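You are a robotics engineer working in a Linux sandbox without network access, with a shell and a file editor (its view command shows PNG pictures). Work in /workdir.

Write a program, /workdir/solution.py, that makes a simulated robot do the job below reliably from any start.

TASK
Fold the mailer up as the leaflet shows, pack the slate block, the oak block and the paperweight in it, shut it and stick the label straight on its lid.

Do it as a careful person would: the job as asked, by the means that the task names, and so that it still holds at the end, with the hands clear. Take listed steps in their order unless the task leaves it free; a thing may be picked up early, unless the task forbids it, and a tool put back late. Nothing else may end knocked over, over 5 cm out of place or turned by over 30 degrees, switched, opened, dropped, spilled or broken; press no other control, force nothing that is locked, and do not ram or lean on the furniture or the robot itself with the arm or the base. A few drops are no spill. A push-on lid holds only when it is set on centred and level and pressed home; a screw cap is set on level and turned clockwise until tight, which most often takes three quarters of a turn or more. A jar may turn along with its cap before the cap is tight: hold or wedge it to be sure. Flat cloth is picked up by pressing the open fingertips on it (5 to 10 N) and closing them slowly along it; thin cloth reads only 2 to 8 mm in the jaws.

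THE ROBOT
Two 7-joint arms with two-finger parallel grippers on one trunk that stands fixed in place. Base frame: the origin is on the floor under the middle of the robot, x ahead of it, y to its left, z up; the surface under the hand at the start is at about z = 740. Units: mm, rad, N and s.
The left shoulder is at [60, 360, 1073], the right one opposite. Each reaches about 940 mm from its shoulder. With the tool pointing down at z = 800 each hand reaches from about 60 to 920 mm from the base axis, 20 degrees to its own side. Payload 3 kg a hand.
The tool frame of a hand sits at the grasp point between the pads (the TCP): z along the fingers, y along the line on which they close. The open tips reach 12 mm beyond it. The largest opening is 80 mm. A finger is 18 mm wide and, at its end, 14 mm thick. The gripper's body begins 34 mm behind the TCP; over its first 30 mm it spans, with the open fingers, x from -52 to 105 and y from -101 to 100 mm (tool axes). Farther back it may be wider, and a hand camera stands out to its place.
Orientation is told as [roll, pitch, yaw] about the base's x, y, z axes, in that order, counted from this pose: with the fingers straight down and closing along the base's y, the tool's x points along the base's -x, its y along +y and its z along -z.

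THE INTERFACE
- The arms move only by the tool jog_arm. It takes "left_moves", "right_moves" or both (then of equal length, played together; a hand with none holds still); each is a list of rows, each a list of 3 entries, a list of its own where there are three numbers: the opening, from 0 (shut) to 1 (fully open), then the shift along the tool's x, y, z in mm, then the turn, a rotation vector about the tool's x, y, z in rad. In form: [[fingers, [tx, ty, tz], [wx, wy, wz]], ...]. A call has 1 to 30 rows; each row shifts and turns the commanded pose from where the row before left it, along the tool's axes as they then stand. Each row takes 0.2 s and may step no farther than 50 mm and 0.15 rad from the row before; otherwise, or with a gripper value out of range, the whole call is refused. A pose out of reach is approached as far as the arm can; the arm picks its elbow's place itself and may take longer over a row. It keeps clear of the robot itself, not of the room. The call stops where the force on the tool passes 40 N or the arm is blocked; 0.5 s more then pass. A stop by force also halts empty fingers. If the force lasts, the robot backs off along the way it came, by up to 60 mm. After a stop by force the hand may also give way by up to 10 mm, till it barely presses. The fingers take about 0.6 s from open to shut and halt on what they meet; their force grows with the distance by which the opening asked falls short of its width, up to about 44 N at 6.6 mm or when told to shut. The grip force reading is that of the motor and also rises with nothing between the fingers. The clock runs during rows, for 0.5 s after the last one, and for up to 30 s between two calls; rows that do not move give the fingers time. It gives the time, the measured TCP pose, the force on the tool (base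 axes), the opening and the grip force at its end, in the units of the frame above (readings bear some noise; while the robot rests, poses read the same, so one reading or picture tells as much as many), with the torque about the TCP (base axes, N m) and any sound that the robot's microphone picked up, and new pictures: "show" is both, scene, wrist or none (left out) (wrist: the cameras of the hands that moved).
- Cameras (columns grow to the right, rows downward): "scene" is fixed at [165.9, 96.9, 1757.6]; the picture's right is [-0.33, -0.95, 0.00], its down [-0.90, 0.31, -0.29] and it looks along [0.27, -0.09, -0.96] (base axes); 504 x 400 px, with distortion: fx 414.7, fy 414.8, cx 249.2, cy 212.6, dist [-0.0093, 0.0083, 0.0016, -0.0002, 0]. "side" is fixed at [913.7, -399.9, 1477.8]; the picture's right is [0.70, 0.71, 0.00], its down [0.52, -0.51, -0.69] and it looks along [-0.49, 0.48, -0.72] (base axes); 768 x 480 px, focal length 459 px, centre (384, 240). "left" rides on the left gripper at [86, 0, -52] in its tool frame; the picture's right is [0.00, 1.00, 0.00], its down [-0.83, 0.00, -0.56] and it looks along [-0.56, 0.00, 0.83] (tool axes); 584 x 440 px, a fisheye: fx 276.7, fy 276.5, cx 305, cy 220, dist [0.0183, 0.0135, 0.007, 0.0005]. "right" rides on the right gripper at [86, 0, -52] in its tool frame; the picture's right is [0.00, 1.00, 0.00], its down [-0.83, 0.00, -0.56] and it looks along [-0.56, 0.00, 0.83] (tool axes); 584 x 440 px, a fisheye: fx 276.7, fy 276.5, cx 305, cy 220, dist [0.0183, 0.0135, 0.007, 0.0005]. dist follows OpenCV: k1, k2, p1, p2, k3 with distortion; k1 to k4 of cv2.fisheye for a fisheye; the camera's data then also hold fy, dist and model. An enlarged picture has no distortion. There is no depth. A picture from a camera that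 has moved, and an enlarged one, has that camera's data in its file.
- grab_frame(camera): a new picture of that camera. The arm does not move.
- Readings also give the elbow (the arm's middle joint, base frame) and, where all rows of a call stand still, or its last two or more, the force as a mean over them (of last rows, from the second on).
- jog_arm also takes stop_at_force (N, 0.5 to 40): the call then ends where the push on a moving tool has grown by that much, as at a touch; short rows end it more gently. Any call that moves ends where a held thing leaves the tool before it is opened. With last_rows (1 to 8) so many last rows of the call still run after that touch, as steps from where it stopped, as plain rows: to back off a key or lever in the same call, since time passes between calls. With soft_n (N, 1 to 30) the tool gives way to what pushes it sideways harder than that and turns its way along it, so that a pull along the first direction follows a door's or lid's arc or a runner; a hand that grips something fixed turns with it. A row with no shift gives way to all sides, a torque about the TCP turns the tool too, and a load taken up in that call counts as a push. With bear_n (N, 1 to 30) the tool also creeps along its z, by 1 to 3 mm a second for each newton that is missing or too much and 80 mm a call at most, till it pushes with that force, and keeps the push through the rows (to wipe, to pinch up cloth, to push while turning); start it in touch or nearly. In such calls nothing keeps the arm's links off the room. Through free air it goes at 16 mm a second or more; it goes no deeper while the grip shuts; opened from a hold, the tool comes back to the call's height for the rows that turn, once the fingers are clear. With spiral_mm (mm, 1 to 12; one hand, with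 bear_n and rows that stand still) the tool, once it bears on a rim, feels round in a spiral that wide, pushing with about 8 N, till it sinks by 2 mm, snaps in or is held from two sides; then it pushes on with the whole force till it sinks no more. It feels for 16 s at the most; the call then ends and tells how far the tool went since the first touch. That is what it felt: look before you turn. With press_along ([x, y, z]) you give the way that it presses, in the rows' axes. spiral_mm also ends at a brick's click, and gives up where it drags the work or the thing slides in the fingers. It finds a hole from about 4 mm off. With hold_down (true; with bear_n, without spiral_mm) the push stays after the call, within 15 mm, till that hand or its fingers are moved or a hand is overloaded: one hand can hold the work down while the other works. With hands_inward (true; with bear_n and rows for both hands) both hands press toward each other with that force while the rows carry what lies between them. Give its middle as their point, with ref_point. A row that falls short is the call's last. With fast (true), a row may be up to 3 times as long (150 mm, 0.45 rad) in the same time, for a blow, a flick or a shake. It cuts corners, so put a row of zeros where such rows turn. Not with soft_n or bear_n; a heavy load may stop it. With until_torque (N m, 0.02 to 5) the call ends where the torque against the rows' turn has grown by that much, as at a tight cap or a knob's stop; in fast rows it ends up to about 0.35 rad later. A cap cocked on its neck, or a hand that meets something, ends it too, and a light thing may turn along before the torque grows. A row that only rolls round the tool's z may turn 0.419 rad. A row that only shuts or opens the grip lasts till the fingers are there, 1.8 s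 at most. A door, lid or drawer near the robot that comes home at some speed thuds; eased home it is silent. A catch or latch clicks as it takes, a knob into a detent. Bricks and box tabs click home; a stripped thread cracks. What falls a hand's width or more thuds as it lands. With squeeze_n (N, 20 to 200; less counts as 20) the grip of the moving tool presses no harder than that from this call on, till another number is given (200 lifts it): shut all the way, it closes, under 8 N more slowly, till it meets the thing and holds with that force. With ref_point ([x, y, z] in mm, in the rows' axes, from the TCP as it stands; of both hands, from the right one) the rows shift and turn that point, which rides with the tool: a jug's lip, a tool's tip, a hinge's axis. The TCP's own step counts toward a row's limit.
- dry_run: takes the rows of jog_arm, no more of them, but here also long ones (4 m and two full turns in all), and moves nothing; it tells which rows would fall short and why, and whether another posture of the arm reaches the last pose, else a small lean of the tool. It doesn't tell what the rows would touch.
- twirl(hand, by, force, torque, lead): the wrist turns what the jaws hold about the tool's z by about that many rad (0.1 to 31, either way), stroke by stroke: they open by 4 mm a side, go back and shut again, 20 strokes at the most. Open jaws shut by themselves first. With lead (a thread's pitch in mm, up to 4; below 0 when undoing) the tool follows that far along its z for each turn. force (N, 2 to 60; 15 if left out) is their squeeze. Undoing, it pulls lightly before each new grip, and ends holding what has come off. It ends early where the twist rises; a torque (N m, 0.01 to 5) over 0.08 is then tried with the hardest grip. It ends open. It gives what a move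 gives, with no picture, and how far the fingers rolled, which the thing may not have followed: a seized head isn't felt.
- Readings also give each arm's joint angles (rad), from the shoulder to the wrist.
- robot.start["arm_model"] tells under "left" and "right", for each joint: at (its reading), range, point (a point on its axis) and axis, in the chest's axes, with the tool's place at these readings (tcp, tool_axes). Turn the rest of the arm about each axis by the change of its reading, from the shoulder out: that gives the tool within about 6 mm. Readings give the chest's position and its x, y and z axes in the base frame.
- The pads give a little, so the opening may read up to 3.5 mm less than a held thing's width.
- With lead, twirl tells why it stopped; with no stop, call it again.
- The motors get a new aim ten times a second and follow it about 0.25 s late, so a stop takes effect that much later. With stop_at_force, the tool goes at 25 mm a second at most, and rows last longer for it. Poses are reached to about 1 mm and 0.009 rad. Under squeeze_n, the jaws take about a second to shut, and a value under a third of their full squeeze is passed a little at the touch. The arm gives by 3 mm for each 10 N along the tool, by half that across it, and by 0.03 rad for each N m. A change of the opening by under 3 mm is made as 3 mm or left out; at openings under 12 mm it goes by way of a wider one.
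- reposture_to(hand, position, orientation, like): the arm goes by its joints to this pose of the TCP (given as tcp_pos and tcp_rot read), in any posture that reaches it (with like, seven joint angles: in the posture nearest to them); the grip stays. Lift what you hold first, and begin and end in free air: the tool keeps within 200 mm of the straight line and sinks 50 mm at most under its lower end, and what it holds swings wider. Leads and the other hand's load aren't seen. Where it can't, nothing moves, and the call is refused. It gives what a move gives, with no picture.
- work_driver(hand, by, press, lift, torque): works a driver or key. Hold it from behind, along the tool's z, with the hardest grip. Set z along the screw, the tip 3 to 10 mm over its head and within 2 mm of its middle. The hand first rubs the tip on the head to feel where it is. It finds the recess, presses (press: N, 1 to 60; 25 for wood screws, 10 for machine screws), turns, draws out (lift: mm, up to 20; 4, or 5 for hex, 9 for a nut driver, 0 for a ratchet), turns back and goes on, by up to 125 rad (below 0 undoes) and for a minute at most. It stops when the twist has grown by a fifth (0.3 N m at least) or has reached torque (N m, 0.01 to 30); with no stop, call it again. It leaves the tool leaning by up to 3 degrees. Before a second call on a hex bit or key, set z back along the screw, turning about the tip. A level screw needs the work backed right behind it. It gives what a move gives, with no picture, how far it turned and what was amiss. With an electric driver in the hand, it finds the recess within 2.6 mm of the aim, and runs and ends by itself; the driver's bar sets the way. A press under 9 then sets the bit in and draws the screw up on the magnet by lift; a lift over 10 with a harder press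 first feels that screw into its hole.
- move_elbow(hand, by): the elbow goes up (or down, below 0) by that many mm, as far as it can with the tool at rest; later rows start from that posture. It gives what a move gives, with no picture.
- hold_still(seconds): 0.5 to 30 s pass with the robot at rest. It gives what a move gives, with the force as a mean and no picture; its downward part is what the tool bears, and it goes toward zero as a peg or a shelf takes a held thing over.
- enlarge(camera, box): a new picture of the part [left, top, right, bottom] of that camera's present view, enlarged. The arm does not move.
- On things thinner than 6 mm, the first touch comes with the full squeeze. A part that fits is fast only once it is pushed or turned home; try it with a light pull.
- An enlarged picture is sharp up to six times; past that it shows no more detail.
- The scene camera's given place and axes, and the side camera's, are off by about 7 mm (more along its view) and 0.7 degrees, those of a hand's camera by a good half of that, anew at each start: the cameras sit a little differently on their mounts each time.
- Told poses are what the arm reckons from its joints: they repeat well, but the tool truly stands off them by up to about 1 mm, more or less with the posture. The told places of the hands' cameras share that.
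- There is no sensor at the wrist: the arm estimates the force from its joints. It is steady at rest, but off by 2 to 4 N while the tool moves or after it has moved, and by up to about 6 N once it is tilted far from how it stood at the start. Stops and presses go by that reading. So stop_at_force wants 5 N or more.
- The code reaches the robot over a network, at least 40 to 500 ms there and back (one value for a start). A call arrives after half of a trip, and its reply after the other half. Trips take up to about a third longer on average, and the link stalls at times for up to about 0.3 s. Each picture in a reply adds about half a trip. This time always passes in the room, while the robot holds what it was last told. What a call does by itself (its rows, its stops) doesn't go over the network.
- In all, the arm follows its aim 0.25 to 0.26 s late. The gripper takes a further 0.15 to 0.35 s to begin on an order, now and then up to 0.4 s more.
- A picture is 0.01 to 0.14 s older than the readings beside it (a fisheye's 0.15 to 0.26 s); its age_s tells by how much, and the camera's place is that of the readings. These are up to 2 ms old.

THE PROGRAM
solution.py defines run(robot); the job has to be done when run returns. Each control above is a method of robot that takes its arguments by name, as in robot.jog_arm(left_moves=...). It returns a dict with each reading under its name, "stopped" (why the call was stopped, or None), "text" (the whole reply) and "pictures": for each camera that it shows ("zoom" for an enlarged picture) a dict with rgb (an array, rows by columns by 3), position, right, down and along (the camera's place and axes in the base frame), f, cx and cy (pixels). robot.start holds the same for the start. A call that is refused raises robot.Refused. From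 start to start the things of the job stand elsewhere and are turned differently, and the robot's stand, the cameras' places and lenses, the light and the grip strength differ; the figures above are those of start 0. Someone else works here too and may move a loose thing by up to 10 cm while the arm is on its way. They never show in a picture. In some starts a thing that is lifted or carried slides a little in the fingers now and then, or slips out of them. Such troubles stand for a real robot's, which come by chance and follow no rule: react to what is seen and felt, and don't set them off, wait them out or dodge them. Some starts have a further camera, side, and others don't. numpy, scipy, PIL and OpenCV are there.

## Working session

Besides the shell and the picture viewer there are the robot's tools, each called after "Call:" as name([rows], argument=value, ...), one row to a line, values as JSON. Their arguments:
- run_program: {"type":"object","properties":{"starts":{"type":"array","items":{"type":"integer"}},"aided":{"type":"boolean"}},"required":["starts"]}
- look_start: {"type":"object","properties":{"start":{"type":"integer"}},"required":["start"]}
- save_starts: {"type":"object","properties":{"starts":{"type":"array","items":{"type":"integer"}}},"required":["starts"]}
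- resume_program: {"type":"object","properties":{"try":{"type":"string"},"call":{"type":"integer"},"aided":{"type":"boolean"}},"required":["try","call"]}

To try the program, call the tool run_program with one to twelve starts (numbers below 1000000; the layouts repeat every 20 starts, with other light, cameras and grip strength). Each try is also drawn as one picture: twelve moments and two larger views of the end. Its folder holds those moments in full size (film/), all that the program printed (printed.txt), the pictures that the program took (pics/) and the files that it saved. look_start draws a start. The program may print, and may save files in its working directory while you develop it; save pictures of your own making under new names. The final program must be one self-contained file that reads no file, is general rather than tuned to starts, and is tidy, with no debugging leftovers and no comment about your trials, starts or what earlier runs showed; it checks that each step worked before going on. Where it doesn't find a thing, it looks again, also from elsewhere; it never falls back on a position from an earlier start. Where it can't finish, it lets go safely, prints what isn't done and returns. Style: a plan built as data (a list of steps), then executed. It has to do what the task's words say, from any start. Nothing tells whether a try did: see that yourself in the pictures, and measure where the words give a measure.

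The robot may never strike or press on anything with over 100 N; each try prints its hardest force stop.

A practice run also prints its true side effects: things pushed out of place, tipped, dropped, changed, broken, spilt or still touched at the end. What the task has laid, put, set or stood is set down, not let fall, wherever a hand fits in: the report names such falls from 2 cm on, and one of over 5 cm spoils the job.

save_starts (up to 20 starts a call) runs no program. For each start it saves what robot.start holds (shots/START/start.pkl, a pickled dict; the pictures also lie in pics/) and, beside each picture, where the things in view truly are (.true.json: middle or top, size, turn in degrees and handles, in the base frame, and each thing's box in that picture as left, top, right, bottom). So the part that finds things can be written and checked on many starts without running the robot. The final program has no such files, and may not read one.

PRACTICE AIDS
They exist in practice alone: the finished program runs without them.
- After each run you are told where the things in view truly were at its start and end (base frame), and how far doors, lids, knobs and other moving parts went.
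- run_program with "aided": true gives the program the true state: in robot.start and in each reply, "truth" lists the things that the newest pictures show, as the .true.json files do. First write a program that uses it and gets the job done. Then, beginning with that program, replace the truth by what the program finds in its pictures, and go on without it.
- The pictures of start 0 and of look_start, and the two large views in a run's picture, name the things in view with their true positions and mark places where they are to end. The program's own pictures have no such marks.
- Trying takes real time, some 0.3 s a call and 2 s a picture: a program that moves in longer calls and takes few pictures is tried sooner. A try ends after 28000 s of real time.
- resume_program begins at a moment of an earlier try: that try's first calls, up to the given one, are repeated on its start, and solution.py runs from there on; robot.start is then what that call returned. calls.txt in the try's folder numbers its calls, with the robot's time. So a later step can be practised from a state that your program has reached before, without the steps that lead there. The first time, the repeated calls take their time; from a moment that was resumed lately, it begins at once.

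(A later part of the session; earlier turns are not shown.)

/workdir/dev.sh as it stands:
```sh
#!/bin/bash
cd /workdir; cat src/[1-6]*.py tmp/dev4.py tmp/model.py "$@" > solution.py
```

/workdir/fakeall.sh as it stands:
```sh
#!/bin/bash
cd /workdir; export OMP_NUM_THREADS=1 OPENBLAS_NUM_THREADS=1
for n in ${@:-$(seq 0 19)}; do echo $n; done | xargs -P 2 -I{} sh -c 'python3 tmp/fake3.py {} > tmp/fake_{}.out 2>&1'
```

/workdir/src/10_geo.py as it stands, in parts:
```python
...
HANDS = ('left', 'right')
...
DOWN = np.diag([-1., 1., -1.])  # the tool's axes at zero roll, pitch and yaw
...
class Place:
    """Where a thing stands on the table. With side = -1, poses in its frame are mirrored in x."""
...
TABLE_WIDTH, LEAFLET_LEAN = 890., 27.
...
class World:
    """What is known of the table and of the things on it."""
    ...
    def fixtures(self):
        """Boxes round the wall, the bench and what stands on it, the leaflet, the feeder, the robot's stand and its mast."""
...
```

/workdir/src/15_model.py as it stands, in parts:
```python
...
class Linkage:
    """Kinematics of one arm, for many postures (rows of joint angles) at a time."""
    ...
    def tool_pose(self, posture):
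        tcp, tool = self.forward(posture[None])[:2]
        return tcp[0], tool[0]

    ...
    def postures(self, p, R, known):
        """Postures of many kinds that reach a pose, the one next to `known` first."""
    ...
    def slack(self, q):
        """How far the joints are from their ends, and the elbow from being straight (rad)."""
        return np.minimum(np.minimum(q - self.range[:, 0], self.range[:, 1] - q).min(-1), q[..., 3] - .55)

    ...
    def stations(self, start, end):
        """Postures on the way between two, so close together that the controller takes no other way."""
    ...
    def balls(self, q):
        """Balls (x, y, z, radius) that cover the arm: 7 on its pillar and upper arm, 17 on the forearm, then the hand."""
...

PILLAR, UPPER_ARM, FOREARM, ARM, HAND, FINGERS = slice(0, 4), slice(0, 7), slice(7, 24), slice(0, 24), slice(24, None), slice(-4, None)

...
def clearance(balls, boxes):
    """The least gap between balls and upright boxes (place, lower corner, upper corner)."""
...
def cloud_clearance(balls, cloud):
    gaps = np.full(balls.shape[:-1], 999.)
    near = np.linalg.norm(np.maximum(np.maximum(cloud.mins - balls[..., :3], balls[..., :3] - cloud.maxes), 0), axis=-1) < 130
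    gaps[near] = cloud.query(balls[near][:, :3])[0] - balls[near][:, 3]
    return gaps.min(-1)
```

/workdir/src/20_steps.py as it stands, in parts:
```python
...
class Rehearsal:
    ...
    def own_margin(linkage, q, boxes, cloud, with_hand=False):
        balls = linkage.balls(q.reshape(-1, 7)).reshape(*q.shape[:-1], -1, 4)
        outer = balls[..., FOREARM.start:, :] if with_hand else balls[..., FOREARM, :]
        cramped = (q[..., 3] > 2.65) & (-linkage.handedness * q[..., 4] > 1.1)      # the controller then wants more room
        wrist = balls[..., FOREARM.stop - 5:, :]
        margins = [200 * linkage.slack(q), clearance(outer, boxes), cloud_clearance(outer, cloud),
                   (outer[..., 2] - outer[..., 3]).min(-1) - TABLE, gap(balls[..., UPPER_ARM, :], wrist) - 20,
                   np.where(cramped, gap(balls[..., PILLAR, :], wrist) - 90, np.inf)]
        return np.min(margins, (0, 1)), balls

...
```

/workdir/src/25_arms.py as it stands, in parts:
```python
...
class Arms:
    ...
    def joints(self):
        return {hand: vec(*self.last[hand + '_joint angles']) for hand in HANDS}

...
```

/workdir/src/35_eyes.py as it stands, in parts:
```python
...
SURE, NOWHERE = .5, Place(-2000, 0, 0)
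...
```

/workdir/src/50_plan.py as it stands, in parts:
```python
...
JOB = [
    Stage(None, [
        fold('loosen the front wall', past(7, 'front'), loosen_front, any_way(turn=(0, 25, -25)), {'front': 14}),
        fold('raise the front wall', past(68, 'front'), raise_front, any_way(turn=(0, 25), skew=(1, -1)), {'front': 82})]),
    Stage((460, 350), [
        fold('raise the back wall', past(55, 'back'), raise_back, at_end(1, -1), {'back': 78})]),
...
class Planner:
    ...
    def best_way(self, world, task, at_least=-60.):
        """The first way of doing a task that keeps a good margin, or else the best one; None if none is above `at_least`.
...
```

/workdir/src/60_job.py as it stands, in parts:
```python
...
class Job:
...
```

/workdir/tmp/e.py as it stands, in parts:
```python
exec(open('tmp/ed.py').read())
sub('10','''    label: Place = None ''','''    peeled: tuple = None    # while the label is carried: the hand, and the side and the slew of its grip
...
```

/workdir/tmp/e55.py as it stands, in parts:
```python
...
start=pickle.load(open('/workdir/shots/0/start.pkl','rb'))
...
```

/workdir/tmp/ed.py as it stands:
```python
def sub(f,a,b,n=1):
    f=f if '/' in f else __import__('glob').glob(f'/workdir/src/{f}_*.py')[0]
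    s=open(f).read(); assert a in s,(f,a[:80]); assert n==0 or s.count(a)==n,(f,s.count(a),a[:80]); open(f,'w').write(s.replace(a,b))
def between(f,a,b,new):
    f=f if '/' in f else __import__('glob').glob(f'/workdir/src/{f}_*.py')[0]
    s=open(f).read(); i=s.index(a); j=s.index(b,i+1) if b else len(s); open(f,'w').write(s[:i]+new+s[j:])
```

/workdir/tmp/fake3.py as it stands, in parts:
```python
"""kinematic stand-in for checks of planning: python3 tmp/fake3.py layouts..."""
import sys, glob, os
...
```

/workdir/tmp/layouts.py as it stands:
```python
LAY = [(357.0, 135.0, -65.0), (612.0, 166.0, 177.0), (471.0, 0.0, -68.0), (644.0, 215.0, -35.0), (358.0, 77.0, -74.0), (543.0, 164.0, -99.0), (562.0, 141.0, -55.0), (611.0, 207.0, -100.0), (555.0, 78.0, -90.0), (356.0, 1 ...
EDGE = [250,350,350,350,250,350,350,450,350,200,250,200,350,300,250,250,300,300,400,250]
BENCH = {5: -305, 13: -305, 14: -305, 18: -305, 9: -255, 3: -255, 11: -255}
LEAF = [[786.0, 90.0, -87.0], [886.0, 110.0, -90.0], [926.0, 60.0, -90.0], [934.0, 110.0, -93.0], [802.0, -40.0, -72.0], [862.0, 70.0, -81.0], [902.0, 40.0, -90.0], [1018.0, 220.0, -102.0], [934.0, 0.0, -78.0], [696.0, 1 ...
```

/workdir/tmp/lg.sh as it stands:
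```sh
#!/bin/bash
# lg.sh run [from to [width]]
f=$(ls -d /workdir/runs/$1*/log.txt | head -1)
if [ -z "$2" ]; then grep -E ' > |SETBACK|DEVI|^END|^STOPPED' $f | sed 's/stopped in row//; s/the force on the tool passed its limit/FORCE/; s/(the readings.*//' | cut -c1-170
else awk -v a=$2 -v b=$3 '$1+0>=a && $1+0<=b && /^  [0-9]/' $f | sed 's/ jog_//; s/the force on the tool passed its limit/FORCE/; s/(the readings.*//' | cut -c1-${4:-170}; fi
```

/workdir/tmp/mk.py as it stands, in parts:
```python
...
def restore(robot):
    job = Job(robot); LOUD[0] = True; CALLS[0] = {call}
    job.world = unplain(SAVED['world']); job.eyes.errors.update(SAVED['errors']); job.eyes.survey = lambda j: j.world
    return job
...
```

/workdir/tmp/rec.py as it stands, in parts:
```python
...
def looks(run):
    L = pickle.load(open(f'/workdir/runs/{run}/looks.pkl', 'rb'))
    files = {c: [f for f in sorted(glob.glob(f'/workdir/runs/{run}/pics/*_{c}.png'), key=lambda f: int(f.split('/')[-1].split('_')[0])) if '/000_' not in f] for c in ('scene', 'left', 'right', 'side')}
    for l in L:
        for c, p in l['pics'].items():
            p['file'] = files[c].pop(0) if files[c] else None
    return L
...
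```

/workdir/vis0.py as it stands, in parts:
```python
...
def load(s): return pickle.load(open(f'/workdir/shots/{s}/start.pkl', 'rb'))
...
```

```bash
cd /workdir; ls runs/106_start146 | grep -v '^w[0-9]' | head -20; for d in runs/106_*; do echo $d $(cat $d/printed.txt | wc -l) $(grep -c SETBACK $d/log.txt) $(grep -c DEVIA $d/log.txt); grep -h 'SETBACK' $d/log.txt | cut -c1-140; grep -h 'label_end' $d/log.txt; grep ' > ' $d/log.txt | awk '{for(i=1;i<=NF;i++) if($i ~ /^m=/){m=substr($i,3)+0; if(m<6) print "     ", $0}}' | sed 's/\[.*\] >/>/' | cut -c1-130; done; cat tmp/v5_090.out | tail -7
```

```text
calls.txt
film
film.png
log.txt
looks.pkl
pics
printed.txt
solution.py
runs/106_start137 0 0 0
   label_end 37 -0.4612260448799968 true 0.3 tilt 50
runs/106_start138 0 0 0
   label_end 35 1.5830799333693397 true 3.9 tilt 50
      424 t=864 (520,80,-90) > pack the slate block  r,180,60.0 m=-3 (574r 42s)
runs/106_start140 0 0 0
   label_end 34 3.853476741058721 true 2.9 tilt 50
runs/106_start141 0 0 0
   label_end 34 3.7880113245011104 true 2.8 tilt 50
runs/106_start144 0 0 0
   label_end 34 1.2440277907210797 true 0.1 tilt 50
runs/106_start145 0 1 0
   SETBACK call 405 step 10M: the jaws lost what they held
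   label_end 34 1.30478071230034 true 2.9 tilt 50
runs/106_start146 0 1 0
   SETBACK call 632 step 11T: stopped in row 5 (left hand): the force on the tool passed its limit at 40 N (the readings are from after the 
   label_end 31 -1.79426638038901 true -0.2 tilt 50
runs/106_start147 0 0 0
   label_end 35 2.5999209880053398 true 3.7 tilt 50
      431 t=829 (528,37,-88) > pack the oak block  r,180,140.0 m=3 (42r 12s)
runs/106_start149 0 2 0
   SETBACK call 246 step 1R: stopped (left hand): the arm was blocked; the commanded pose is now the measured one
   SETBACK call 538 step 6C: the left jaws shut to 0 mm
   label_end 42 1.6275144393728735 true 3.1 tilt 50
runs/106_start150 0 0 0
   label_end 35 -7.196470187570659 true -7.5 tilt 50
runs/106_start152 0 0 0
   label_end 34 8.45717863360709 true 6.9 tilt 50
runs/106_start154 0 1 0
   SETBACK call 613 step 13R: reposture_to was refused: it found no way there; nothing moved
   label_end 33 -2.290054899914627 true -1.4 tilt 50
      147 t=360 (360,49,-77) > slide the mailer (535,120,-90) -1,r m=-24 (4r 1s)
      359 t=882 (492,48,-102) > pack the slate block  r,0,300.0 m=4 (1358r 152s)
      382 t=966 (492,49,-103) > pack the oak block  r,180,140.0 m=5 (936r 96s)
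      423 t=1111 (490,80,-102) > pack the paperweight  l,0,300.0 m=3 (24r 2s)
      599 t=1546 (475,83,-100) > lay the label on  1,r,l,18,-22,45 m=-2 (1r 1s)
090_start126 19 
090_start127 26 
090_start128 25 
090_start130 24 3:feeder(631,346,-65)(622,342,-64)
090_start132 11 
090_start133 33 3:feeder(652,431,-67)(643,427,-67) 23:the slate block is not to be seen 24:the slate block is not to be seen 25:the slate block is not to be seen 27:the oak block is not to be seen 28:the oak block is not to be seen 29:the oak block is not to be seen 31:the paperweight is not to be seen 32:the paperweight is not to be seen 33:the paperweight is not to be seen
090_start134 17 
```

View /workdir/runs/106_start146/film.png

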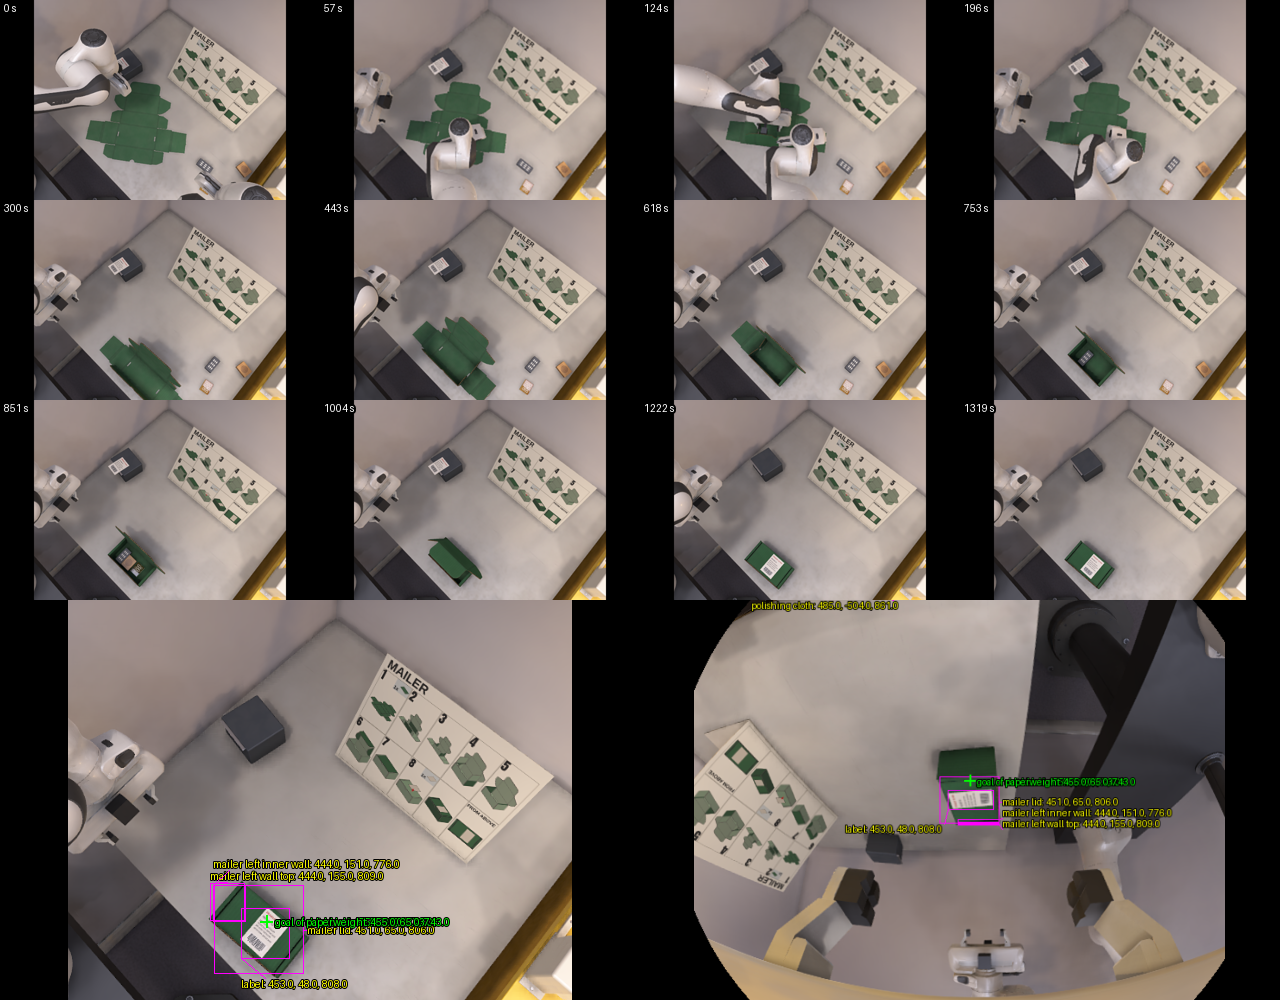

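```bash
cd /workdir; tmp/lg.sh 106_start146 | tail -4; tmp/lg.sh 106_start146 622 642 200; echo; tmp/lg.sh 106_start149 | sed -n '8,14p;22,27p'; tmp/lg.sh 106_start149 242 252 220; grep -A5 '^24[0-9] t' runs/106_start149/log.txt | grep -v '^  [0-9]' | cut -c1-200
```

```text
574 t=1144 (451,64,-86) [F=89 B=89 L=91 K=90 rI=90 rLw=88 lI=90 lLw=88] > lay the label on  1,r,l,0,-22,25 m=14 (1r 1s)
617 t=1222 (450,64,-86) [F=89 B=89 L=91 K=90 rI=90 rLw=88 lI=90 lLw=88] > press the label down  l,-90 m=25 (1r 0s)
   SETBACK call 632 step 11T:  5 (left hand): FORCE at 40 N 
641 t=1264 (449,64,-86) [F=89 B=89 L=91 K=90 rI=90 rLw=88 lI=90 lLw=88] > press the label down  r,-90 m=25 (2r 0s)
  622 2M t=1240 [L=90 B=91 rLw=89 K=90 F=89 rI=88] m[450, 65, 741],-86,0 l[0,0,1]w16@[17.7,15.5,88.6] r[-5,0,0]w80
  623 3T t=1242 [L=92 B=91 rLw=89 K=88 F=89 rI=88] m[450, 65, 741],-86,0 l[0,0,0]w16@[17.6,15.6,82.9] r[-5,-1,0]w80
  624 4P t=1242 [L=92 B=91 rLw=89 K=88 F=89 rI=88] m[450, 65, 741],-86,0 l[1,-1,-5]w16@[17.4,15.6,82.2] r[-5,-1,0]w80
  625 4P t=1243 [L=92 B=91 rLw=89 K=88 F=89 rI=88] m[450, 65, 741],-86,0 l[2,-2,-8]w16@[17.4,15.6,82.2] r[-5,-1,0]w80
  626 5M t=1244 [L=92 B=91 rLw=89 K=88 F=89 rI=88] m[450, 65, 741],-86,0 l[1,1,1]w16@[17.9,15.2,89.8] r[-5,-1,0]w80
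  627 6M t=1246 [L=92 K=88 B=91 F=89 rLw=89 rI=88] m[450, 65, 741],-86,0 l[0,0,0]w16@[17.4,-0.4,89.2] r[-5,0,1]w80
  628 7T t=1247 [L=92 K=88 F=89 B=91 rLw=89 rI=88] m[450, 65, 741],-86,0 l[-1,1,-1]w16@[17.5,-0.8,81.6] r[-5,0,1]w80
  629 8P t=1248 [L=92 K=88 F=89 B=91 rLw=89 rI=88] m[450, 65, 741],-86,0 l[0,-1,-7]w16@[17.6,-0.6,81.6] r[-5,0,1]w80
  630 9M t=1249 [L=92 K=88 B=91 F=89 rLw=89 rI=88] m[450, 65, 741],-86,0 l[0,1,0]w16@[17.0,-0.1,88.2] r[-5,-1,1]w80
  631 10M t=1250 [L=92 K=88 F=89 rLw=89 B=91 rI=88] m[450, 65, 741],-86,0 l[-2,2,0]w16@[17.2,-15.8,88.6] r[-5,-1,1]w80
  632 11T t=1252 [L=92 K=88 F=89 rLw=89 B=91 rI=88] m[450, 64, 741],-86,0 l[-1,0,-1]w16@[15.8,-15.7,80.8] r[-4,-1,1]w80
  633 11T t=1253 [L=92 K=88 F=89 rLw=89 B=91 rI=88] m[450, 64, 741],-86,0 l[0,0,-1]w30@[15.7,-15.7,80.8] r[-4,-1,0]w80
  634 11T t=1255 [L=92 F=89 K=88 rLw=89 rI=88 lT=90 B=91] m[450, 64, 741],-86,0 l[-2,1,0]w30@[15.9,-26.7,139.5] r[-5,0,0]w80
  635 11T t=1257 [L=92 lT=90 F=89 K=88 rLw=89 rI=88 B=91] m[450, 64, 741],-86,0 l[-2,-1,2]w30@[15.9,-27.1,299.9] r[-5,0,-1]w80
  636 1R repo t=1260 [lLw=88 lI=90 L=92 B=91 F=89] m[450, 64, 741],-86,0 l[0,0,1]w30 r[-5,1,0]w80
  637 1R repo t=1262 [lLw=88 lI=90 L=92] m[450, 64, 741],-86,0 l[-1,0,1]w30 r[-5,0,-1]w80
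  638 1R t=1264 [lLw=88 lI=90 L=92] m[450, 64, 741],-86,0 l[-1,0,1]w80@[-257.1,-2.4,319.7] r[-5,0,-1]w80
  642 1R repo t=1274 [rLw=89 rI=88 lLw=88 lI=90] m[450, 64, 741],-86,0 l[-1,-1,1]w80 r[-4,0,0]w80

201 t=411 (505,140,-102) [F=82 B=75 L=3] > fold the right ears in  1,l,r m=18 (3r 1s)
239 t=488 (504,140,-102) [F=82 B=61 rFe=87 rBe=87] > raise the right side  1,l,r m=10 (4r 2s)
   SETBACK call 246 step 1R: stopped (left hand): the arm was blocked; the commanded pose is now the measured one
253 t=508 (504,140,-102) [F=82 B=62 rFe=87 rBe=87] > move the paperweight aside ['(380,-145,0)'] r,0,60.0 m=23 (111r 30s)
282 t=578 (504,140,-102) [F=82 B=62 rFe=87 rBe=87] > slide the mailer (565,170,-90) -1,l m=25 (2r 1s)
300 t=608 (565,170,-90) [F=82 B=62 rFe=87 rBe=87] > raise the right side  1,l,r m=15 (1r 1s)
324 t=654 (565,170,-90) [F=82 B=63 rFe=87 rBe=87 rO=36] > slide the mailer (475,140,-90) -1,l m=25 (4r 7s)
532 t=1106 (489,71,-90) [F=89 B=89 rI=90 lI=90] > pack the oak block  l,0,140.0 m=11 (22r 8s)
   SETBACK call 538 step 6C: the left jaws shut to 0 mm
546 t=1138 (489,71,-90) [F=89 B=89 rI=90 lI=90] > pack the oak block  r,0,60.0 m=12 (44r 11s)
569 t=1195 (489,71,-90) [F=89 B=89 rI=90 lI=90] > pack the paperweight  r,180,60.0 m=14 (30r 7s)
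591 t=1244 (489,70,-90) [F=89 B=89 rI=90 lI=90] > crease the tuck  1,r,l m=25 (16r 6s)
618 t=1306 (487,70,-90) [F=89 B=89 K=50 rI=90 lI=90] > crease the lid  1,l m=24 (14r 5s)
  242 1R repo t=496 [] m[504, 140, 741],-102,0 l[-2,-3,1]w80 r[1,2,1]w80
  243 1R repo t=498 [] m[504, 140, 741],-102,0 l[-1,0,4]w80 r[2,1,1]w80
  244 1R repo t=500 [F=82] m[504, 140, 741],-102,0 l[-1,0,2]w80 r[1,1,2]w80
  245 1R repo t=501 [F=82] m[504, 140, 741],-102,0 l[-2,1,4]w80 r[1,0,0]w80 NOTE the left forearm leant on something, up to 46 N / stopped (left hand): the arm was blocked; the commanded pose is now the measured one
  246 1R repo t=502 [F=82] m[504, 140, 741],-102,0 l[0,-2,2]w80 r[1,0,0]w80 NOTE the left forearm leant on something, up to 10 N
  247 1R repo t=503 [] m[504, 140, 741],-102,0 l[0,-1,4]w80 r[0,0,1]w80
  248 1R repo t=505 [] m[504, 140, 741],-102,0 l[-1,-2,3]w80 r[0,0,1]w80
  249 1R repo t=507 [] m[504, 140, 741],-102,0 l[-3,0,2]w80 r[0,0,0]w80
  250 1R repo t=508 [F=82] m[504, 140, 741],-102,0 l[-1,-1,1]w80 r[0,1,0]w80
```

```bash
cd /workdir; grep -A6 '^239 t' runs/106_start149/log.txt | grep -v '^  [0-9]' | cut -c1-200; sed -n '238,248p' runs/106_start149/calls.txt | cut -c1-420; grep -l 'leant' runs/*/log.txt | tail -20; grep -h 'leant' runs/08[5-9]*/log.txt runs/09*/log.txt runs/1*/log.txt | sed 's/.*NOTE//' | cut -c1-100 | sort | uniq -c; grep -n 'def explain' -A28 tmp/model.py | cut -c1-240
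```

```text
239 t=488 (504,140,-102) [F=82 B=61 rFe=87 rBe=87] > raise the right side  1,l,r m=10 (4r 2s)
       left1 {'box0': 10, 'strain': 10, 'way box0': 15} q=[-2.1, 0.7, 2.3, 2.7, -0.1, 0.8, -1.5]
       hands vs boxes [199, 47, 118, 169, 53, 167, 473]
238 488.1 s grab_frame
239 488.4 s grab_frame
240 493.2 s reposture_to
241 494.6 s reposture_to
242 496.1 s reposture_to
243 498.0 s reposture_to
244 499.5 s reposture_to
245 500.7 s reposture_to
246 501.8 s reposture_to
247 503.2 s reposture_to
248 505.0 s reposture_to
runs/080_start21/log.txt
runs/084_start41/log.txt
runs/085_start3/log.txt
runs/088_start111/log.txt
runs/106_start149/log.txt
      1  the left forearm leant on something, up to 10 N
      1  the left forearm leant on something, up to 12 N / stopped (left hand): the arm was blocked; the com
      1  the left forearm leant on something, up to 14 N / stopped (left hand): the arm was blocked; the com
      1  the left forearm leant on something, up to 15 N
      1  the left forearm leant on something, up to 16 N / stopped (left hand): the arm was blocked (forearm
      2  the left forearm leant on something, up to 18 N
      1  the left forearm leant on something, up to 23 N
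      1  the left forearm leant on something, up to 26 N / stopped (left hand): the arm was blocked (forearm
      1  the left forearm leant on something, up to 34 N / stopped (left hand): the arm was blocked (forearm
      1  the left forearm leant on something, up to 46 N / stopped (left hand): the arm was blocked; the com
      1  the left forearm leant on something, up to 6 N
      1  the left forearm leant on something, up to 71 N / hardest press of base, trunk or arm so far: 68 N 
2:def explain(job, steps, postures, boxes, cloud):
3-    """which margin is the least on each leg"""
4-    r = Rehearsal(steps, job.arms.aim); out = []; now = job.arms.joints(); tracks = {h: [None] * len(r.frames) for h in HANDS}; legs = []
5-    for hand, index, first in r.legs:
6-        L = job.linkages[hand]; q = (now[hand] if index is None else postures[index])[None]; q0 = q[0]; qs = []; worst = 0
7-        for i, pose in enumerate(r.poses_of(hand, first)):
8-            a, miss = L.follow(q, *pose[:2]); worst = max(worst, abs(a - q).max() / .7, miss[0] / 25); q = a; qs.append(q[0]); tracks[hand][first + i] = q[0]
9-        legs.append((hand, index, first, np.array(qs), worst, now[hand])); now[hand] = q[0]
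10-    for hand, index, first, qs, worst, before in legs:
11-        L = job.linkages[hand]; o = HANDS[hand == 'left']; ob = job.linkages[o].balls(np.array(tracks[o][first:first + len(qs)]))
12-        def parts(qs, sl, ob):
13-            b = L.balls(qs); s = np.minimum(qs - L.range[:, 0], L.range[:, 1] - qs).min(0)
14-            d = {f'q{s.argmin() + 1}': 200 * s.min(), 'straight': 200 * (qs[:, 3].min() - .55), 'cloud': cloud_clearance(b[:, sl], cloud).min(), 'table': (b[:, sl, 2] - b[:, sl, 3]).min() - TABLE,
15-                 'self': gap(b[:, UPPER_ARM], b[:, FOREARM.stop - 5:]).min() - 20, 'other': (gap_between_arms(b, ob) if sl == FOREARM else gap(b, ob)).min() - 15}
16-            d.update({f'box{i}': clearance(b[:, sl], [x]).min() for i, x in enumerate(boxes)}); return d
17-        d = parts(qs, FOREARM, ob); d['strain'] = 80 * (1 - worst); d['sv'] = 300 * (L.agility(qs).min() - .07); d['hands'] = gap(L.balls(qs)[:, 24:39], ob[:, 24:39]).min()
18-        if index is not None: d.update({'way ' + k: v for k, v in parts(L.way(before, qs[:1], 7)[1:-1, 0], slice(7, None), ob[:1]).items()})
19-        low = {k: round(v) for k, v in d.items() if v < 25}
20-        if low: out.append(f'{hand}{index} {low} q={qs[0].round(1).tolist()}')
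21-    return out
22-
```

```bash
cd /workdir; cat > tmp/e57.py <<'EOF'
def run(robot):
    job = restore(robot); w = job.world; L = job.linkages['left']; q = job.arms.joints()['left']
    b = L.balls(q[None])
    print('bench', w.bench, 'edge', w.edge, 'q', q.round(2).tolist(), 'elbow', robot.start['left_elbow'], 'tcp', robot.start['left_tcp_pos'])
    print('wall gaps', (w.bench + TABLE_WIDTH - b[0, :, 1] - b[0, :, 3]).round(0).tolist())
    print('boxes', [round(float(clearance(b[:, 7:], [x])[0])) for x in w.fixtures()])
    print(b[0, 7:24].round(0).tolist()); print(robot.start['text'][-500:])
    for c in ('scene', 'right'): robot.grab_frame(camera=c)
EOF
python3 tmp/mk.py 106_start149 239 tmp/e57.py; grep -h -B6 'leant' runs/085_start3/log.txt runs/088_start111/log.txt | grep -v '^--' | grep 'leant\|box\| > ' | cut -c1-260; grep -h 'hardest press' runs/*/log.txt | sed 's/.*NOTE//' | cut -c1-200 | head -3
```

```text
  340 26R repo t=677 [rI=91 F=89 B=88] m[521, 102, 741],-90,0 l[0,1,1]w20 r[-1,-1,2]w50 NOTE the left forearm leant on something, up to 14 N / stopped (left hand): the arm was blocked; the commanded pose is now the measured one
  341 26R jog_ t=678 [rI=91 F=89 B=88] m[521, 102, 741],-90,0 l[0,1,1]w20 r[-1,-2,2]w58@[77.2,-68.1,100.1] NOTE the left forearm leant on something, up to 18 N
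  342 26R jog_ t=680 [rI=91 F=89 B=88] m[521, 102, 741],-90,0 l[0,0,1]w20 r[0,-2,3]w58@[102.4,-69.5,154.0] NOTE the left forearm leant on something, up to 23 N
  343 26R jog_ t=682 [rI=91 F=89] m[521, 102, 741],-90,0 l[0,0,1]w20 r[-2,-1,3]w58@[102.9,-69.3,300.3] NOTE the left forearm leant on something, up to 18 N
  344 1R repo t=684 [rI=91 F=89] m[521, 102, 741],-90,0 l[0,0,2]w20 r[-2,-2,2]w58 NOTE the left forearm leant on something, up to 71 N / hardest press of base, trunk or arm so far: 68 N / stopped (left hand): the arm was blocked (forearm on something outside);
  420 26R repo t=914 [rI=88 F=89 B=88] m[489, 70, 741],-90,0 l[-1,0,2]w19 r[1,1,-1]w50 NOTE the left forearm leant on something, up to 16 N / stopped (left hand): the arm was blocked (forearm on something outside); the commanded pose is now the measured one
  425 1R repo t=923 [rI=88 F=89] m[489, 70, 741],-90,0 l[0,0,1]w19 r[0,0,0]w58 NOTE the left forearm leant on something, up to 26 N / stopped (left hand): the arm was blocked (forearm on something outside); the commanded pose is now the measured one
  426 1R repo t=924 [rI=88 F=89] m[489, 70, 741],-90,0 l[1,0,1]w19 r[0,0,0]w58 NOTE the left forearm leant on something, up to 15 N
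  488 26R repo t=1099 [rI=89 F=89 B=88] m[490, 70, 741],-90,0 l[0,0,2]w20 r[1,0,-1]w50 NOTE the left forearm leant on something, up to 12 N / stopped (left hand): the arm was blocked; the commanded pose is now the measured one
  489 26R repo t=1101 [rI=89 F=89 B=88] m[490, 70, 741],-90,0 l[2,-1,0]w20 r[2,0,0]w50 NOTE the left forearm leant on something, up to 6 N
  493 1R repo t=1108 [rI=89 F=89] m[490, 70, 741],-90,0 l[0,0,1]w20 r[1,0,0]w58 NOTE the left forearm leant on something, up to 34 N / stopped (left hand): the arm was blocked (forearm on something outside); the commanded pose is now the measured one
 the left forearm leant on something, up to 61 N / hardest press of base, trunk or arm so far: 36 N / stopped (left hand): the arm was blocked (forearm on something outside); the commanded pose is now
 hardest press of base, trunk or arm so far: 36 N
 hardest press of base, trunk or arm so far: 36 N
```

Call:
resume_program(try="106_start149", call=245, aided=true)

```text
start 149: the program ran to its end; ended at 501 s after 2 calls; force stops 0; side effects: none; picture: runs/107_start149/film.png
truly, at the start (base frame, mm): mailer middle [356.0, 194.0, 741.0], turned -97.0 degrees; slate block middle [605.0, -1.0, 748.0], turned -135.0 degrees; mailer inside top [360.0, 193.0, 743.0], turned -97.0 degrees; oak block middle [422.0, -136.0, 748.0], turned 94.0 degrees; paperweight middle [514.0, -164.0, 749.0], turned 42.0 degrees; label middle [449.0, 459.0, 815.0], turned -52.0 degrees; label feeder middle [480.0, 484.0, 777.0], turned -52.0 degrees; mailer left inner wall middle [382.0, 392.0, 741.0], turned to -0.0 degrees (shut 90.0, open 0.0); mailer left wall top middle [377.0, 356.0, 741.0], turned to -0.0 degrees (shut 90.0, open 0.0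); mailer left back ear middle [453.0, 295.0, 741.0], turned to 0.0 degrees (shut 90.0, open 0.0); mailer left outer wall middle [372.0, 320.0, 741.0], turned to -0.0 degrees (shut 90.0, open 0.0); mailer left lid wing middle [536.0, 278.0, 741.0], turned to 0.0 degrees (shut 90.0, open 0.0); mailer leaflet middle [775.0, 90.0, 873.0], turned -96.0 degrees; mailer left front ear middle [288.0, 316.0, 741.0], turned to -0.0 degrees (shut 90.0, open 0.0); silver polish tin lid middle [505.0, -400.0, 879.0], turned -90.0 degrees; mailer right lid wing middle [509.0, 67.0, 741.0], turned to 0.0 degrees (shut 90.0, open 0.0)
truly, at the end (base frame, mm): mailer middle [504.0, 140.0, 741.0], turned -102.0 degrees; slate block middle [680.0, 506.0, 748.0], turned -180.0 degrees; mailer inside top [508.0, 139.0, 743.0], turned -102.0 degrees; oak block middle [280.0, -169.0, 748.0], turned 90.0 degrees; paperweight middle [514.0, -164.0, 749.0], turned 42.0 degrees; label middle [449.0, 459.0, 815.0], turned -52.0 degrees; silver polish tin lid middle [505.0, -400.0, 879.0], turned -90.0 degrees; silver polish tin middle [505.0, -400.0, 870.0], turned -90.0 degrees; mailer tuck flap middle [641.0, 111.0, 917.0], turned to 1.3 degrees (shut 90.0, open 0.0); polishing cloth middle [335.0, -404.0, 861.0], its own corners [[236.0, -297.0, 861.0], [225.0, -491.0, 861.0], [422.0, -504.0, 862.0], [433.0, -310.0, 862.0]], 100% lying open; lamp plug middle [640.0, -360.0, 932.0], turned 0.0 degrees; mailer left lid wing middle [628.0, 222.0, 845.0], turned to 0.2 degrees (shut 90.0, open 0.0); mailer lid middle [606.0, 118.0, 846.0], turned to -0.3 degrees (shut 90.0, open 0.0); mailer left front ear middle [473.0, 262.0, 773.0], turned to -0.8 degrees (shut 90.0, open 0.0); mailer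 front wall middle [449.0, 152.0, 774.0], turned to 82.1 degrees (shut 90.0, open 0.0); mailer right lid wing middle [584.0, 14.0, 845.0], turned to -1.3 degrees (shut 90.0, open 0.0)
truly, parts that move: mailer left inner wall turns from 90 (shut) to 0 (open) degrees: -0 at the start, -0 to 0.7 on the way, 0.5 at the end; mailer left wall top turns from 90 (shut) to 0 (open) degrees: -0 at the start, -0.7 to -0 on the way, -0.5 at the end; mailer left back ear turns from 90 (shut) to 0 (open) degrees: 0 at the start, -3.4 to 0.2 on the way, -1.1 at the end; mailer left outer wall turns from 90 (shut) to 0 (open) degrees: -0 at the start, -0 to 1.2 on the way, 0.1 at the end; mailer left lid wing turns from 90 (shut) to 0 (open) degrees: 0 at the start, 0 to 0.2 on the way, 0.2 at the end; mailer left front ear turns from 90 (shut) to 0 (open) degrees: -0 at the start, -11.3 to -0 on the way, -0.8 at the end; mailer right lid wing turns from 90 (shut) to 0 (open) degrees: 0 at the start, -1.4 to 0.1 on the way, -1.3 at the end; mailer back wall turns from 90 (shut) to 0 (open) degrees: -0 at the start, -0.2 to 88.2 on the way, 63.2 at the end
bench -255.0 edge 200.0 q [-1.9, 0.66, 2.12, 2.58, -0.08, 0.78, -1.45] elbow [73.9, 534.0, 1348.9] tcp [473.8, 210.8, 1051.5]
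wall gaps [200.0, 200.0, 200.0, 200.0, 158.0, 94.0, 30.0, 88.0, 43.0, -1.0, 120.0, 94.0, 68.0, 41.0, 318.0, 286.0, 254.0, 223.0, 191.0, 244.0, 277.0, 310.0, 248.0, 273.0, 256.0, 274.0, 291.0, 308.0, 352.0, 356.0, 361.0, 365.0, 370.0, 374.0, 379.0, 295.0, 311.0, 321.0, 398.0, 401.0, 391.0, 418.0, 408.0]
boxes [-1, 504, 484, 272, 237, 379, 456]
[[59.0, 489.0, 1378.0, 58.0], [75.0, 534.0, 1349.0, 58.0], [90.0, 578.0, 1320.0, 58.0], [248.0, 455.0, 1320.0, 60.0], [190.0, 481.0, 1329.0, 60.0], [132.0, 507.0, 1339.0, 60.0], [75.0, 534.0, 1349.0, 60.0], [338.0, 281.0, 1272.0, 36.0], [313.0, 313.0, 1288.0, 36.0], [288.0, 345.0, 1305.0, 36.0], [263.0, 376.0, 1321.0, 36.0], [238.0, 408.0, 1338.0, 36.0], [388.0, 339.0, 1215.0, 52.0], [375.0, 306.0, 1234.0, 52.0], [362.0, 273.0, 1252.0, 52.0], [388.0, 339.0, 1215.0, 48.0], [471.0, 314.0, 1230.0, 48.0]]
]
right_wrist_force: [-0.6, -0.1, -0.2]
right_ft_torque: [-0.05, -0.06, -0.17]
right_gripper_width: 80.0
right_grasp_force: 0.1
right_joint angles: [0.106, -0.567, -0.106, 2.707, 0.548, 0.974, -1.691]
right_elbow: [-39.1, -379.0, 1383.8]
the left forearm leant on something, up to 46 N
chest position: [0.1, -0.2, 1072.9]
chest axes: [[1.0, 0.0, -0.0001], [0.0, 1.0, 0.0003], [0.0001, -0.0003, 1.0]]
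stops so far: 1
stopped (left hand): the arm was blocked; the commanded pose is now the measured one
```

```bash
cd /workdir; cat > tmp/e58.py <<'EOF'
import sys,glob,pickle
exec(''.join(open(f).read() for f in sorted(glob.glob('/workdir/src/[1-6]*.py'))))
exec(open('/workdir/tmp/model.py').read())
np.set_printoptions(precision=2,suppress=True,linewidth=200)
def unplain(d):
    def p(v): return (NOWHERE if v[4] else Place(*v[1:4])) if isinstance(v, tuple) and v[:1] == ('place',) else {k: p(x) for k, x in v.items()} if isinstance(v, dict) else v
    w = World(**p(d)); w.leaflet = Place(w.leaflet.x, w.leaflet.y, w.leaflet.yaw, lean=LEAFLET_LEAN); return w
start=pickle.load(open('/workdir/shots/9/start.pkl','rb'))
d='/workdir/runs/106_start149'
L=[l for l in pickle.load(open(d+'/looks.pkl','rb')) if max(p['call'] for p in l['pics'].values())==239][0]
w=unplain(pickle.load(open(d+'/w239.pkl','rb'))['world'])
class R: pass
r=R(); r.start=dict(start)
K={h:Linkage(start,h) for h in HANDS}
for h in HANDS:
    p,A=K[h].tool_pose(L['joints'][h]); r.start[h+'_joint angles']=L['joints'][h]; r.start[h+'_tcp_pos']=p; r.start[h+'_tcp_rot']=Rotation.from_matrix(A@DOWN).as_euler('xyz')
job=Job(r); task=JOB[2].tasks[1]
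plan=job.planner.best_way(w,task); print(plan.margin, plan.postures[1], L['joints']['left'])
k=K['left']; q0=L['joints']['left']; q1=plan.postures[1]
way=k.way(q0,q1[None],25)[:,0]
gaps=clearance(k.balls(way)[:,7:],w.fixtures()[:1])
for q,g in zip(way,gaps): print(q,round(g))
st=np.vstack([q0,k.stations(q0,q1),q1]); print(st)
for a,b in zip(st,st[1:]): print(clearance(k.balls(np.linspace(a,b,7))[:,7:],w.fixtures()[:1]))
EOF
python3 tmp/e58.py
```

```text
9.936956227655855 [-2.13  0.66  2.31  2.7  -0.06  0.77 -1.51] [-0.28 -0.61  0.3   2.68  0.43  1.01 -1.43]
[-0.28 -0.61  0.3   2.68  0.43  1.01 -1.43] 200
[-0.36 -0.56  0.38  2.67  0.41  1.   -1.43] 195
[-0.43 -0.54  0.46  2.64  0.39  0.99 -1.43] 192
[-0.51 -0.51  0.53  2.6   0.37  0.97 -1.44] 189
[-0.59 -0.49  0.61  2.56  0.35  0.96 -1.44] 186
[-0.66 -0.47  0.68  2.51  0.32  0.94 -1.44] 185
[-0.74 -0.46  0.75  2.46  0.3   0.93 -1.45] 185
[-0.82 -0.44  0.83  2.4   0.28  0.92 -1.45] 188
[-0.89 -0.43  0.9   2.33  0.26  0.92 -1.45] 194
[-0.97 -0.4   0.99  2.24  0.24  0.92 -1.46] 206
[-1.05 -0.36  1.09  2.14  0.23  0.92 -1.46] 225
[-1.13 -0.28  1.2   2.03  0.22  0.92 -1.46] 249
[-1.2  -0.16  1.33  1.94  0.22  0.93 -1.47] 222
[-1.28 -0.    1.48  1.9   0.21  0.92 -1.47] 180
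[-1.36  0.17  1.61  1.92  0.2   0.91 -1.47] 133
[-1.43  0.32  1.73  2.01  0.19  0.88 -1.48] 91
[-1.51  0.43  1.82  2.12  0.16  0.85 -1.48] 61
[-1.59  0.5   1.89  2.23  0.13  0.83 -1.48] 40
[-1.66  0.54  1.95  2.33  0.1   0.81 -1.49] 28
[-1.74  0.57  2.    2.42  0.07  0.79 -1.49] 20
[-1.82  0.59  2.06  2.49  0.04  0.78 -1.49] 15
[-1.89  0.6   2.12  2.55  0.01  0.77 -1.5 ] 12
[-1.97  0.62  2.18  2.61 -0.01  0.77 -1.5 ] 10
[-2.05  0.64  2.24  2.65 -0.04  0.77 -1.5 ] 10
[-2.13  0.66  2.31  2.7  -0.06  0.77 -1.51] 10
[[-0.28 -0.61  0.3   2.68  0.43  1.01 -1.43]
 [-0.59 -0.49  0.61  2.56  0.35  0.96 -1.44]
 [-0.89 -0.43  0.9   2.33  0.26  0.92 -1.45]
 [-1.2  -0.16  1.33  1.94  0.22  0.93 -1.47]
 [-1.51  0.43  1.82  2.12  0.16  0.85 -1.48]
 [-1.82  0.59  2.06  2.49  0.04  0.78 -1.49]
 [-2.13  0.66  2.31  2.7  -0.06  0.77 -1.51]]
[199.76 196.78 194.14 191.8  189.73 187.93 186.35]
[186.35 186.78 187.62 188.83 190.37 192.18 194.22]
[194.22 207.93 222.   236.14 242.08 232.52 222.3 ]
[222.3  195.43 168.04 140.51 113.21  86.46  60.57]
[60.57 51.9  43.61 35.74 28.36 21.51 15.25]
[15.25 12.94 11.16  9.95  9.33  9.32  9.94]
```

```bash
cd /workdir; cat > tmp/p1.py <<'EOF'
exec(open('tmp/ed.py').read())
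sub('15', "PILLAR, UPPER_ARM, FOREARM, ARM, HAND, FINGERS = slice(0, 4), slice(0, 7), slice(7, 24), slice(0, 24), slice(24, None), slice(-4, None)",
 "PILLAR, UPPER_ARM, ELBOW, FOREARM, ARM = slice(0, 4), slice(0, 7), slice(6, 10), slice(7, 24), slice(0, 24)\nHAND, FINGERS = slice(24, None), slice(-4, None)")
sub('20', """        margins = [200 * linkage.slack(q), clearance(outer, boxes), cloud_clearance(outer, cloud),
""", """        margins = [200 * linkage.slack(q), clearance(outer, boxes), cloud_clearance(outer, cloud),
                   clearance(balls[..., ELBOW, :], boxes) - 22,     # the controller puts the elbow only roughly where it is asked
""")
EOF
python3 tmp/p1.py; sed -i "s/d.update({f'box{i}': clearance(b\[:, sl\], \[x\]).min() for i, x in enumerate(boxes)}); return d/d.update({f'box{i}': clearance(b[:, sl], [x]).min() for i, x in enumerate(boxes)}); d['elbow'] = clearance(b[:, ELBOW], boxes).min() - 22; return d/" tmp/model.py; sed -i 's/python3 tmp\/fake3.py/python3 -u tmp\/fake3.py/' fakeall.sh; rm tmp/fake_*.out; ./fakeall.sh
```

```text
Still running in the background as job /tmp/bash_jobs.1000/d798daeffe73 (pid 15964).
```

```bash
cd /workdir; sleep 400; ls tmp/fake_*.out | wc -l
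```

```text
18
```

```bash
cd /workdir; while pgrep -f fake3.py > /dev/null; do sleep 5; done; for n in $(seq 0 19); do f=tmp/fake_$n.out; echo "L$n: $(grep -c ' > ' $f) tasks, $(grep -c slide $f) slides, $(grep -c aside $f) aside, $(tail -1 $f | cut -c3-9) $(grep -h 'Stopped\|Error' $f | cut -c1-100)"; awk '{for(i=1;i<=NF;i++) if($i ~ /^m=/){m=substr($i,3)+0; if(m<8) print "     ", $0}}' $f | sed 's/\[.*\] >/>/; s/0 t=[0-9]* //' | cut -c1-110; done
```

```text
L0: 26 tasks, 3 slides, 3 aside, t=1221  
L1: 25 tasks, 2 slides, 3 aside, t=1161  
      (535,70,-90) > pack the slate block  r,0,140.0 m=5 (207r 22s)
L2: 23 tasks, 2 slides, 1 aside, t=1068  
L3: 25 tasks, 3 slides, 2 aside, t=1150  
      (644,215,-35) > loosen the front wall  -1,l,r,0 m=-2 (12r 3s)
      (475,140,-78) > raise the right side  1,l,r m=5 (4r 2s)
L4: 27 tasks, 3 slides, 4 aside, t=1193  
L5: 27 tasks, 3 slides, 4 aside, t=1172  
L6: 23 tasks, 2 slides, 1 aside, t=1079  
      (535,70,-90) > pack the oak block  r,180,140.0 m=4 (22r 8s)
L7: 26 tasks, 3 slides, 3 aside, t=1167  
      (555,70,-78) > pack the oak block  r,180,140.0 m=-1 (689r 30s)
L8: 23 tasks, 1 slides, 2 aside, t=1076  
      (555,78,-90) > raise the right side  1,l,r m=5 (4r 2s)
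L9: 27 tasks, 4 slides, 3 aside, t=1263  
      (475,140,-78) > raise the right side  1,l,r m=5 (4r 2s)
L10: 24 tasks, 2 slides, 2 aside, t=1166  
L11: 28 tasks, 4 slides, 4 aside, t=1251  
L12: 24 tasks, 2 slides, 2 aside, t=1125  
L13: 28 tasks, 3 slides, 5 aside, t=1242  
      (490,140,-90) > pack the slate block  r,0,60.0 m=7 (36r 9s)
L14: 24 tasks, 3 slides, 1 aside, t=1116  
      (460,80,-90) > lay the label on  1,r,l,18,-22,45 m=-1 (1r 0s)
L15: 23 tasks, 2 slides, 1 aside, t=1120  
L16: 27 tasks, 2 slides, 5 aside, t=1232  
L17: 25 tasks, 3 slides, 2 aside, t=1179  
L18: 24 tasks, 2 slides, 2 aside, t=1102  
      (505,90,-78) > pack the slate block  r,0,60.0 m=-1 (2501r 192s)
L19: 25 tasks, 3 slides, 2 aside, t=1174  
```

```bash
cd /workdir; for n in 3 7 18 9; do echo L$n; grep -v '^  [0-9]' tmp/fake_$n.log | awk '/ > /{p=0; for(i=1;i<=NF;i++) if($i ~ /^m=/){m=substr($i,3)+0; if(m<8) p=1}} p' | sed 's/\[F.*\] >/>/' | cut -c1-170; done; grep -v '^  [0-9]' runs/106_start138/log.txt | grep -A3 'm=-3' | cut -c1-170
```

```text
L3
0 t=10 (644,215,-35) [] > loosen the front wall  -1,l,r,0 m=-2 (12r 3s)
       leftNone {'other': 22} q=[0.1, -0.7, -0.0, 2.8, 0.1, 0.8, -0.4]
       right1 {'other': -2, 'strain': 21, 'sv': 21, 'hands': 4} q=[0.7, 1.0, 0.2, 0.9, -0.2, 1.2, 0.4]
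       left4 {'way other': 21} q=[-0.0, 0.5, 0.1, 1.8, 0.5, 1.2, 0.7]
       left15 {'other': -2, 'hands': 4, 'way other': 21} q=[0.1, -0.7, -0.0, 2.8, 0.1, 0.8, -0.4]
       hands vs boxes [206, 173, 250, 188, 81, 221, 535]
0 t=381 (475,140,-78) > raise the right side  1,l,r m=5 (4r 2s)
       left1 {'q4': 24, 'other': 5} q=[-0.6, -1.1, 0.9, 2.8, 1.2, 1.3, -1.8]
       right7 {'other': 5, 'sv': 22} q=[-0.9, -0.2, 1.2, 2.3, 1.0, 1.1, -0.5]
       hands vs boxes [195, 39, 150, 355, 216, 126, 433]
L7
0 t=705 (555,70,-78) > pack the oak block  r,180,140.0 m=-1 (689r 30s)
       right1 {'cloud': 16} q=[1.1, 0.6, -1.2, 1.8, 0.6, 1.2, 1.9]
       hands vs boxes [350, 3, 67, 300, 236, 282, 539]
L18
0 t=644 (505,90,-78) > pack the slate block  r,0,60.0 m=-1 (2501r 192s)
       right1 {'straight': 20, 'cloud': 18, 'sv': 0} q=[0.2, 1.0, 0.1, 0.7, -0.1, 1.5, -1.3]
       hands vs boxes [354, 11, 68, 16, 173, 215, 483]
L9
0 t=442 (475,140,-78) > raise the right side  1,l,r m=5 (4r 2s)
       left1 {'q4': 24, 'other': 5} q=[-0.6, -1.1, 0.9, 2.8, 1.2, 1.3, -1.8]
       right7 {'other': 5, 'sv': 22} q=[-0.9, -0.2, 1.2, 2.3, 1.0, 1.1, -0.5]
       hands vs boxes [195, 39, 10, 122, 125, 126, 433]
424 t=864 (520,80,-90) [F=89 B=89 rI=90 lI=90] > pack the slate block  r,180,60.0 m=-3 (574r 42s)
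       right1 {'straight': 18, 'cloud': 15, 'strain': 17, 'sv': -1} q=[0.3, 1.0, -0.0, 0.6, 0.0, 1.5, -1.3]
       hands vs boxes [360, 63, 71, 13, 148, 209, 497]
   block_under 21 (815,-151,90) -> (814,-148,90) (814,-150,-90)
```

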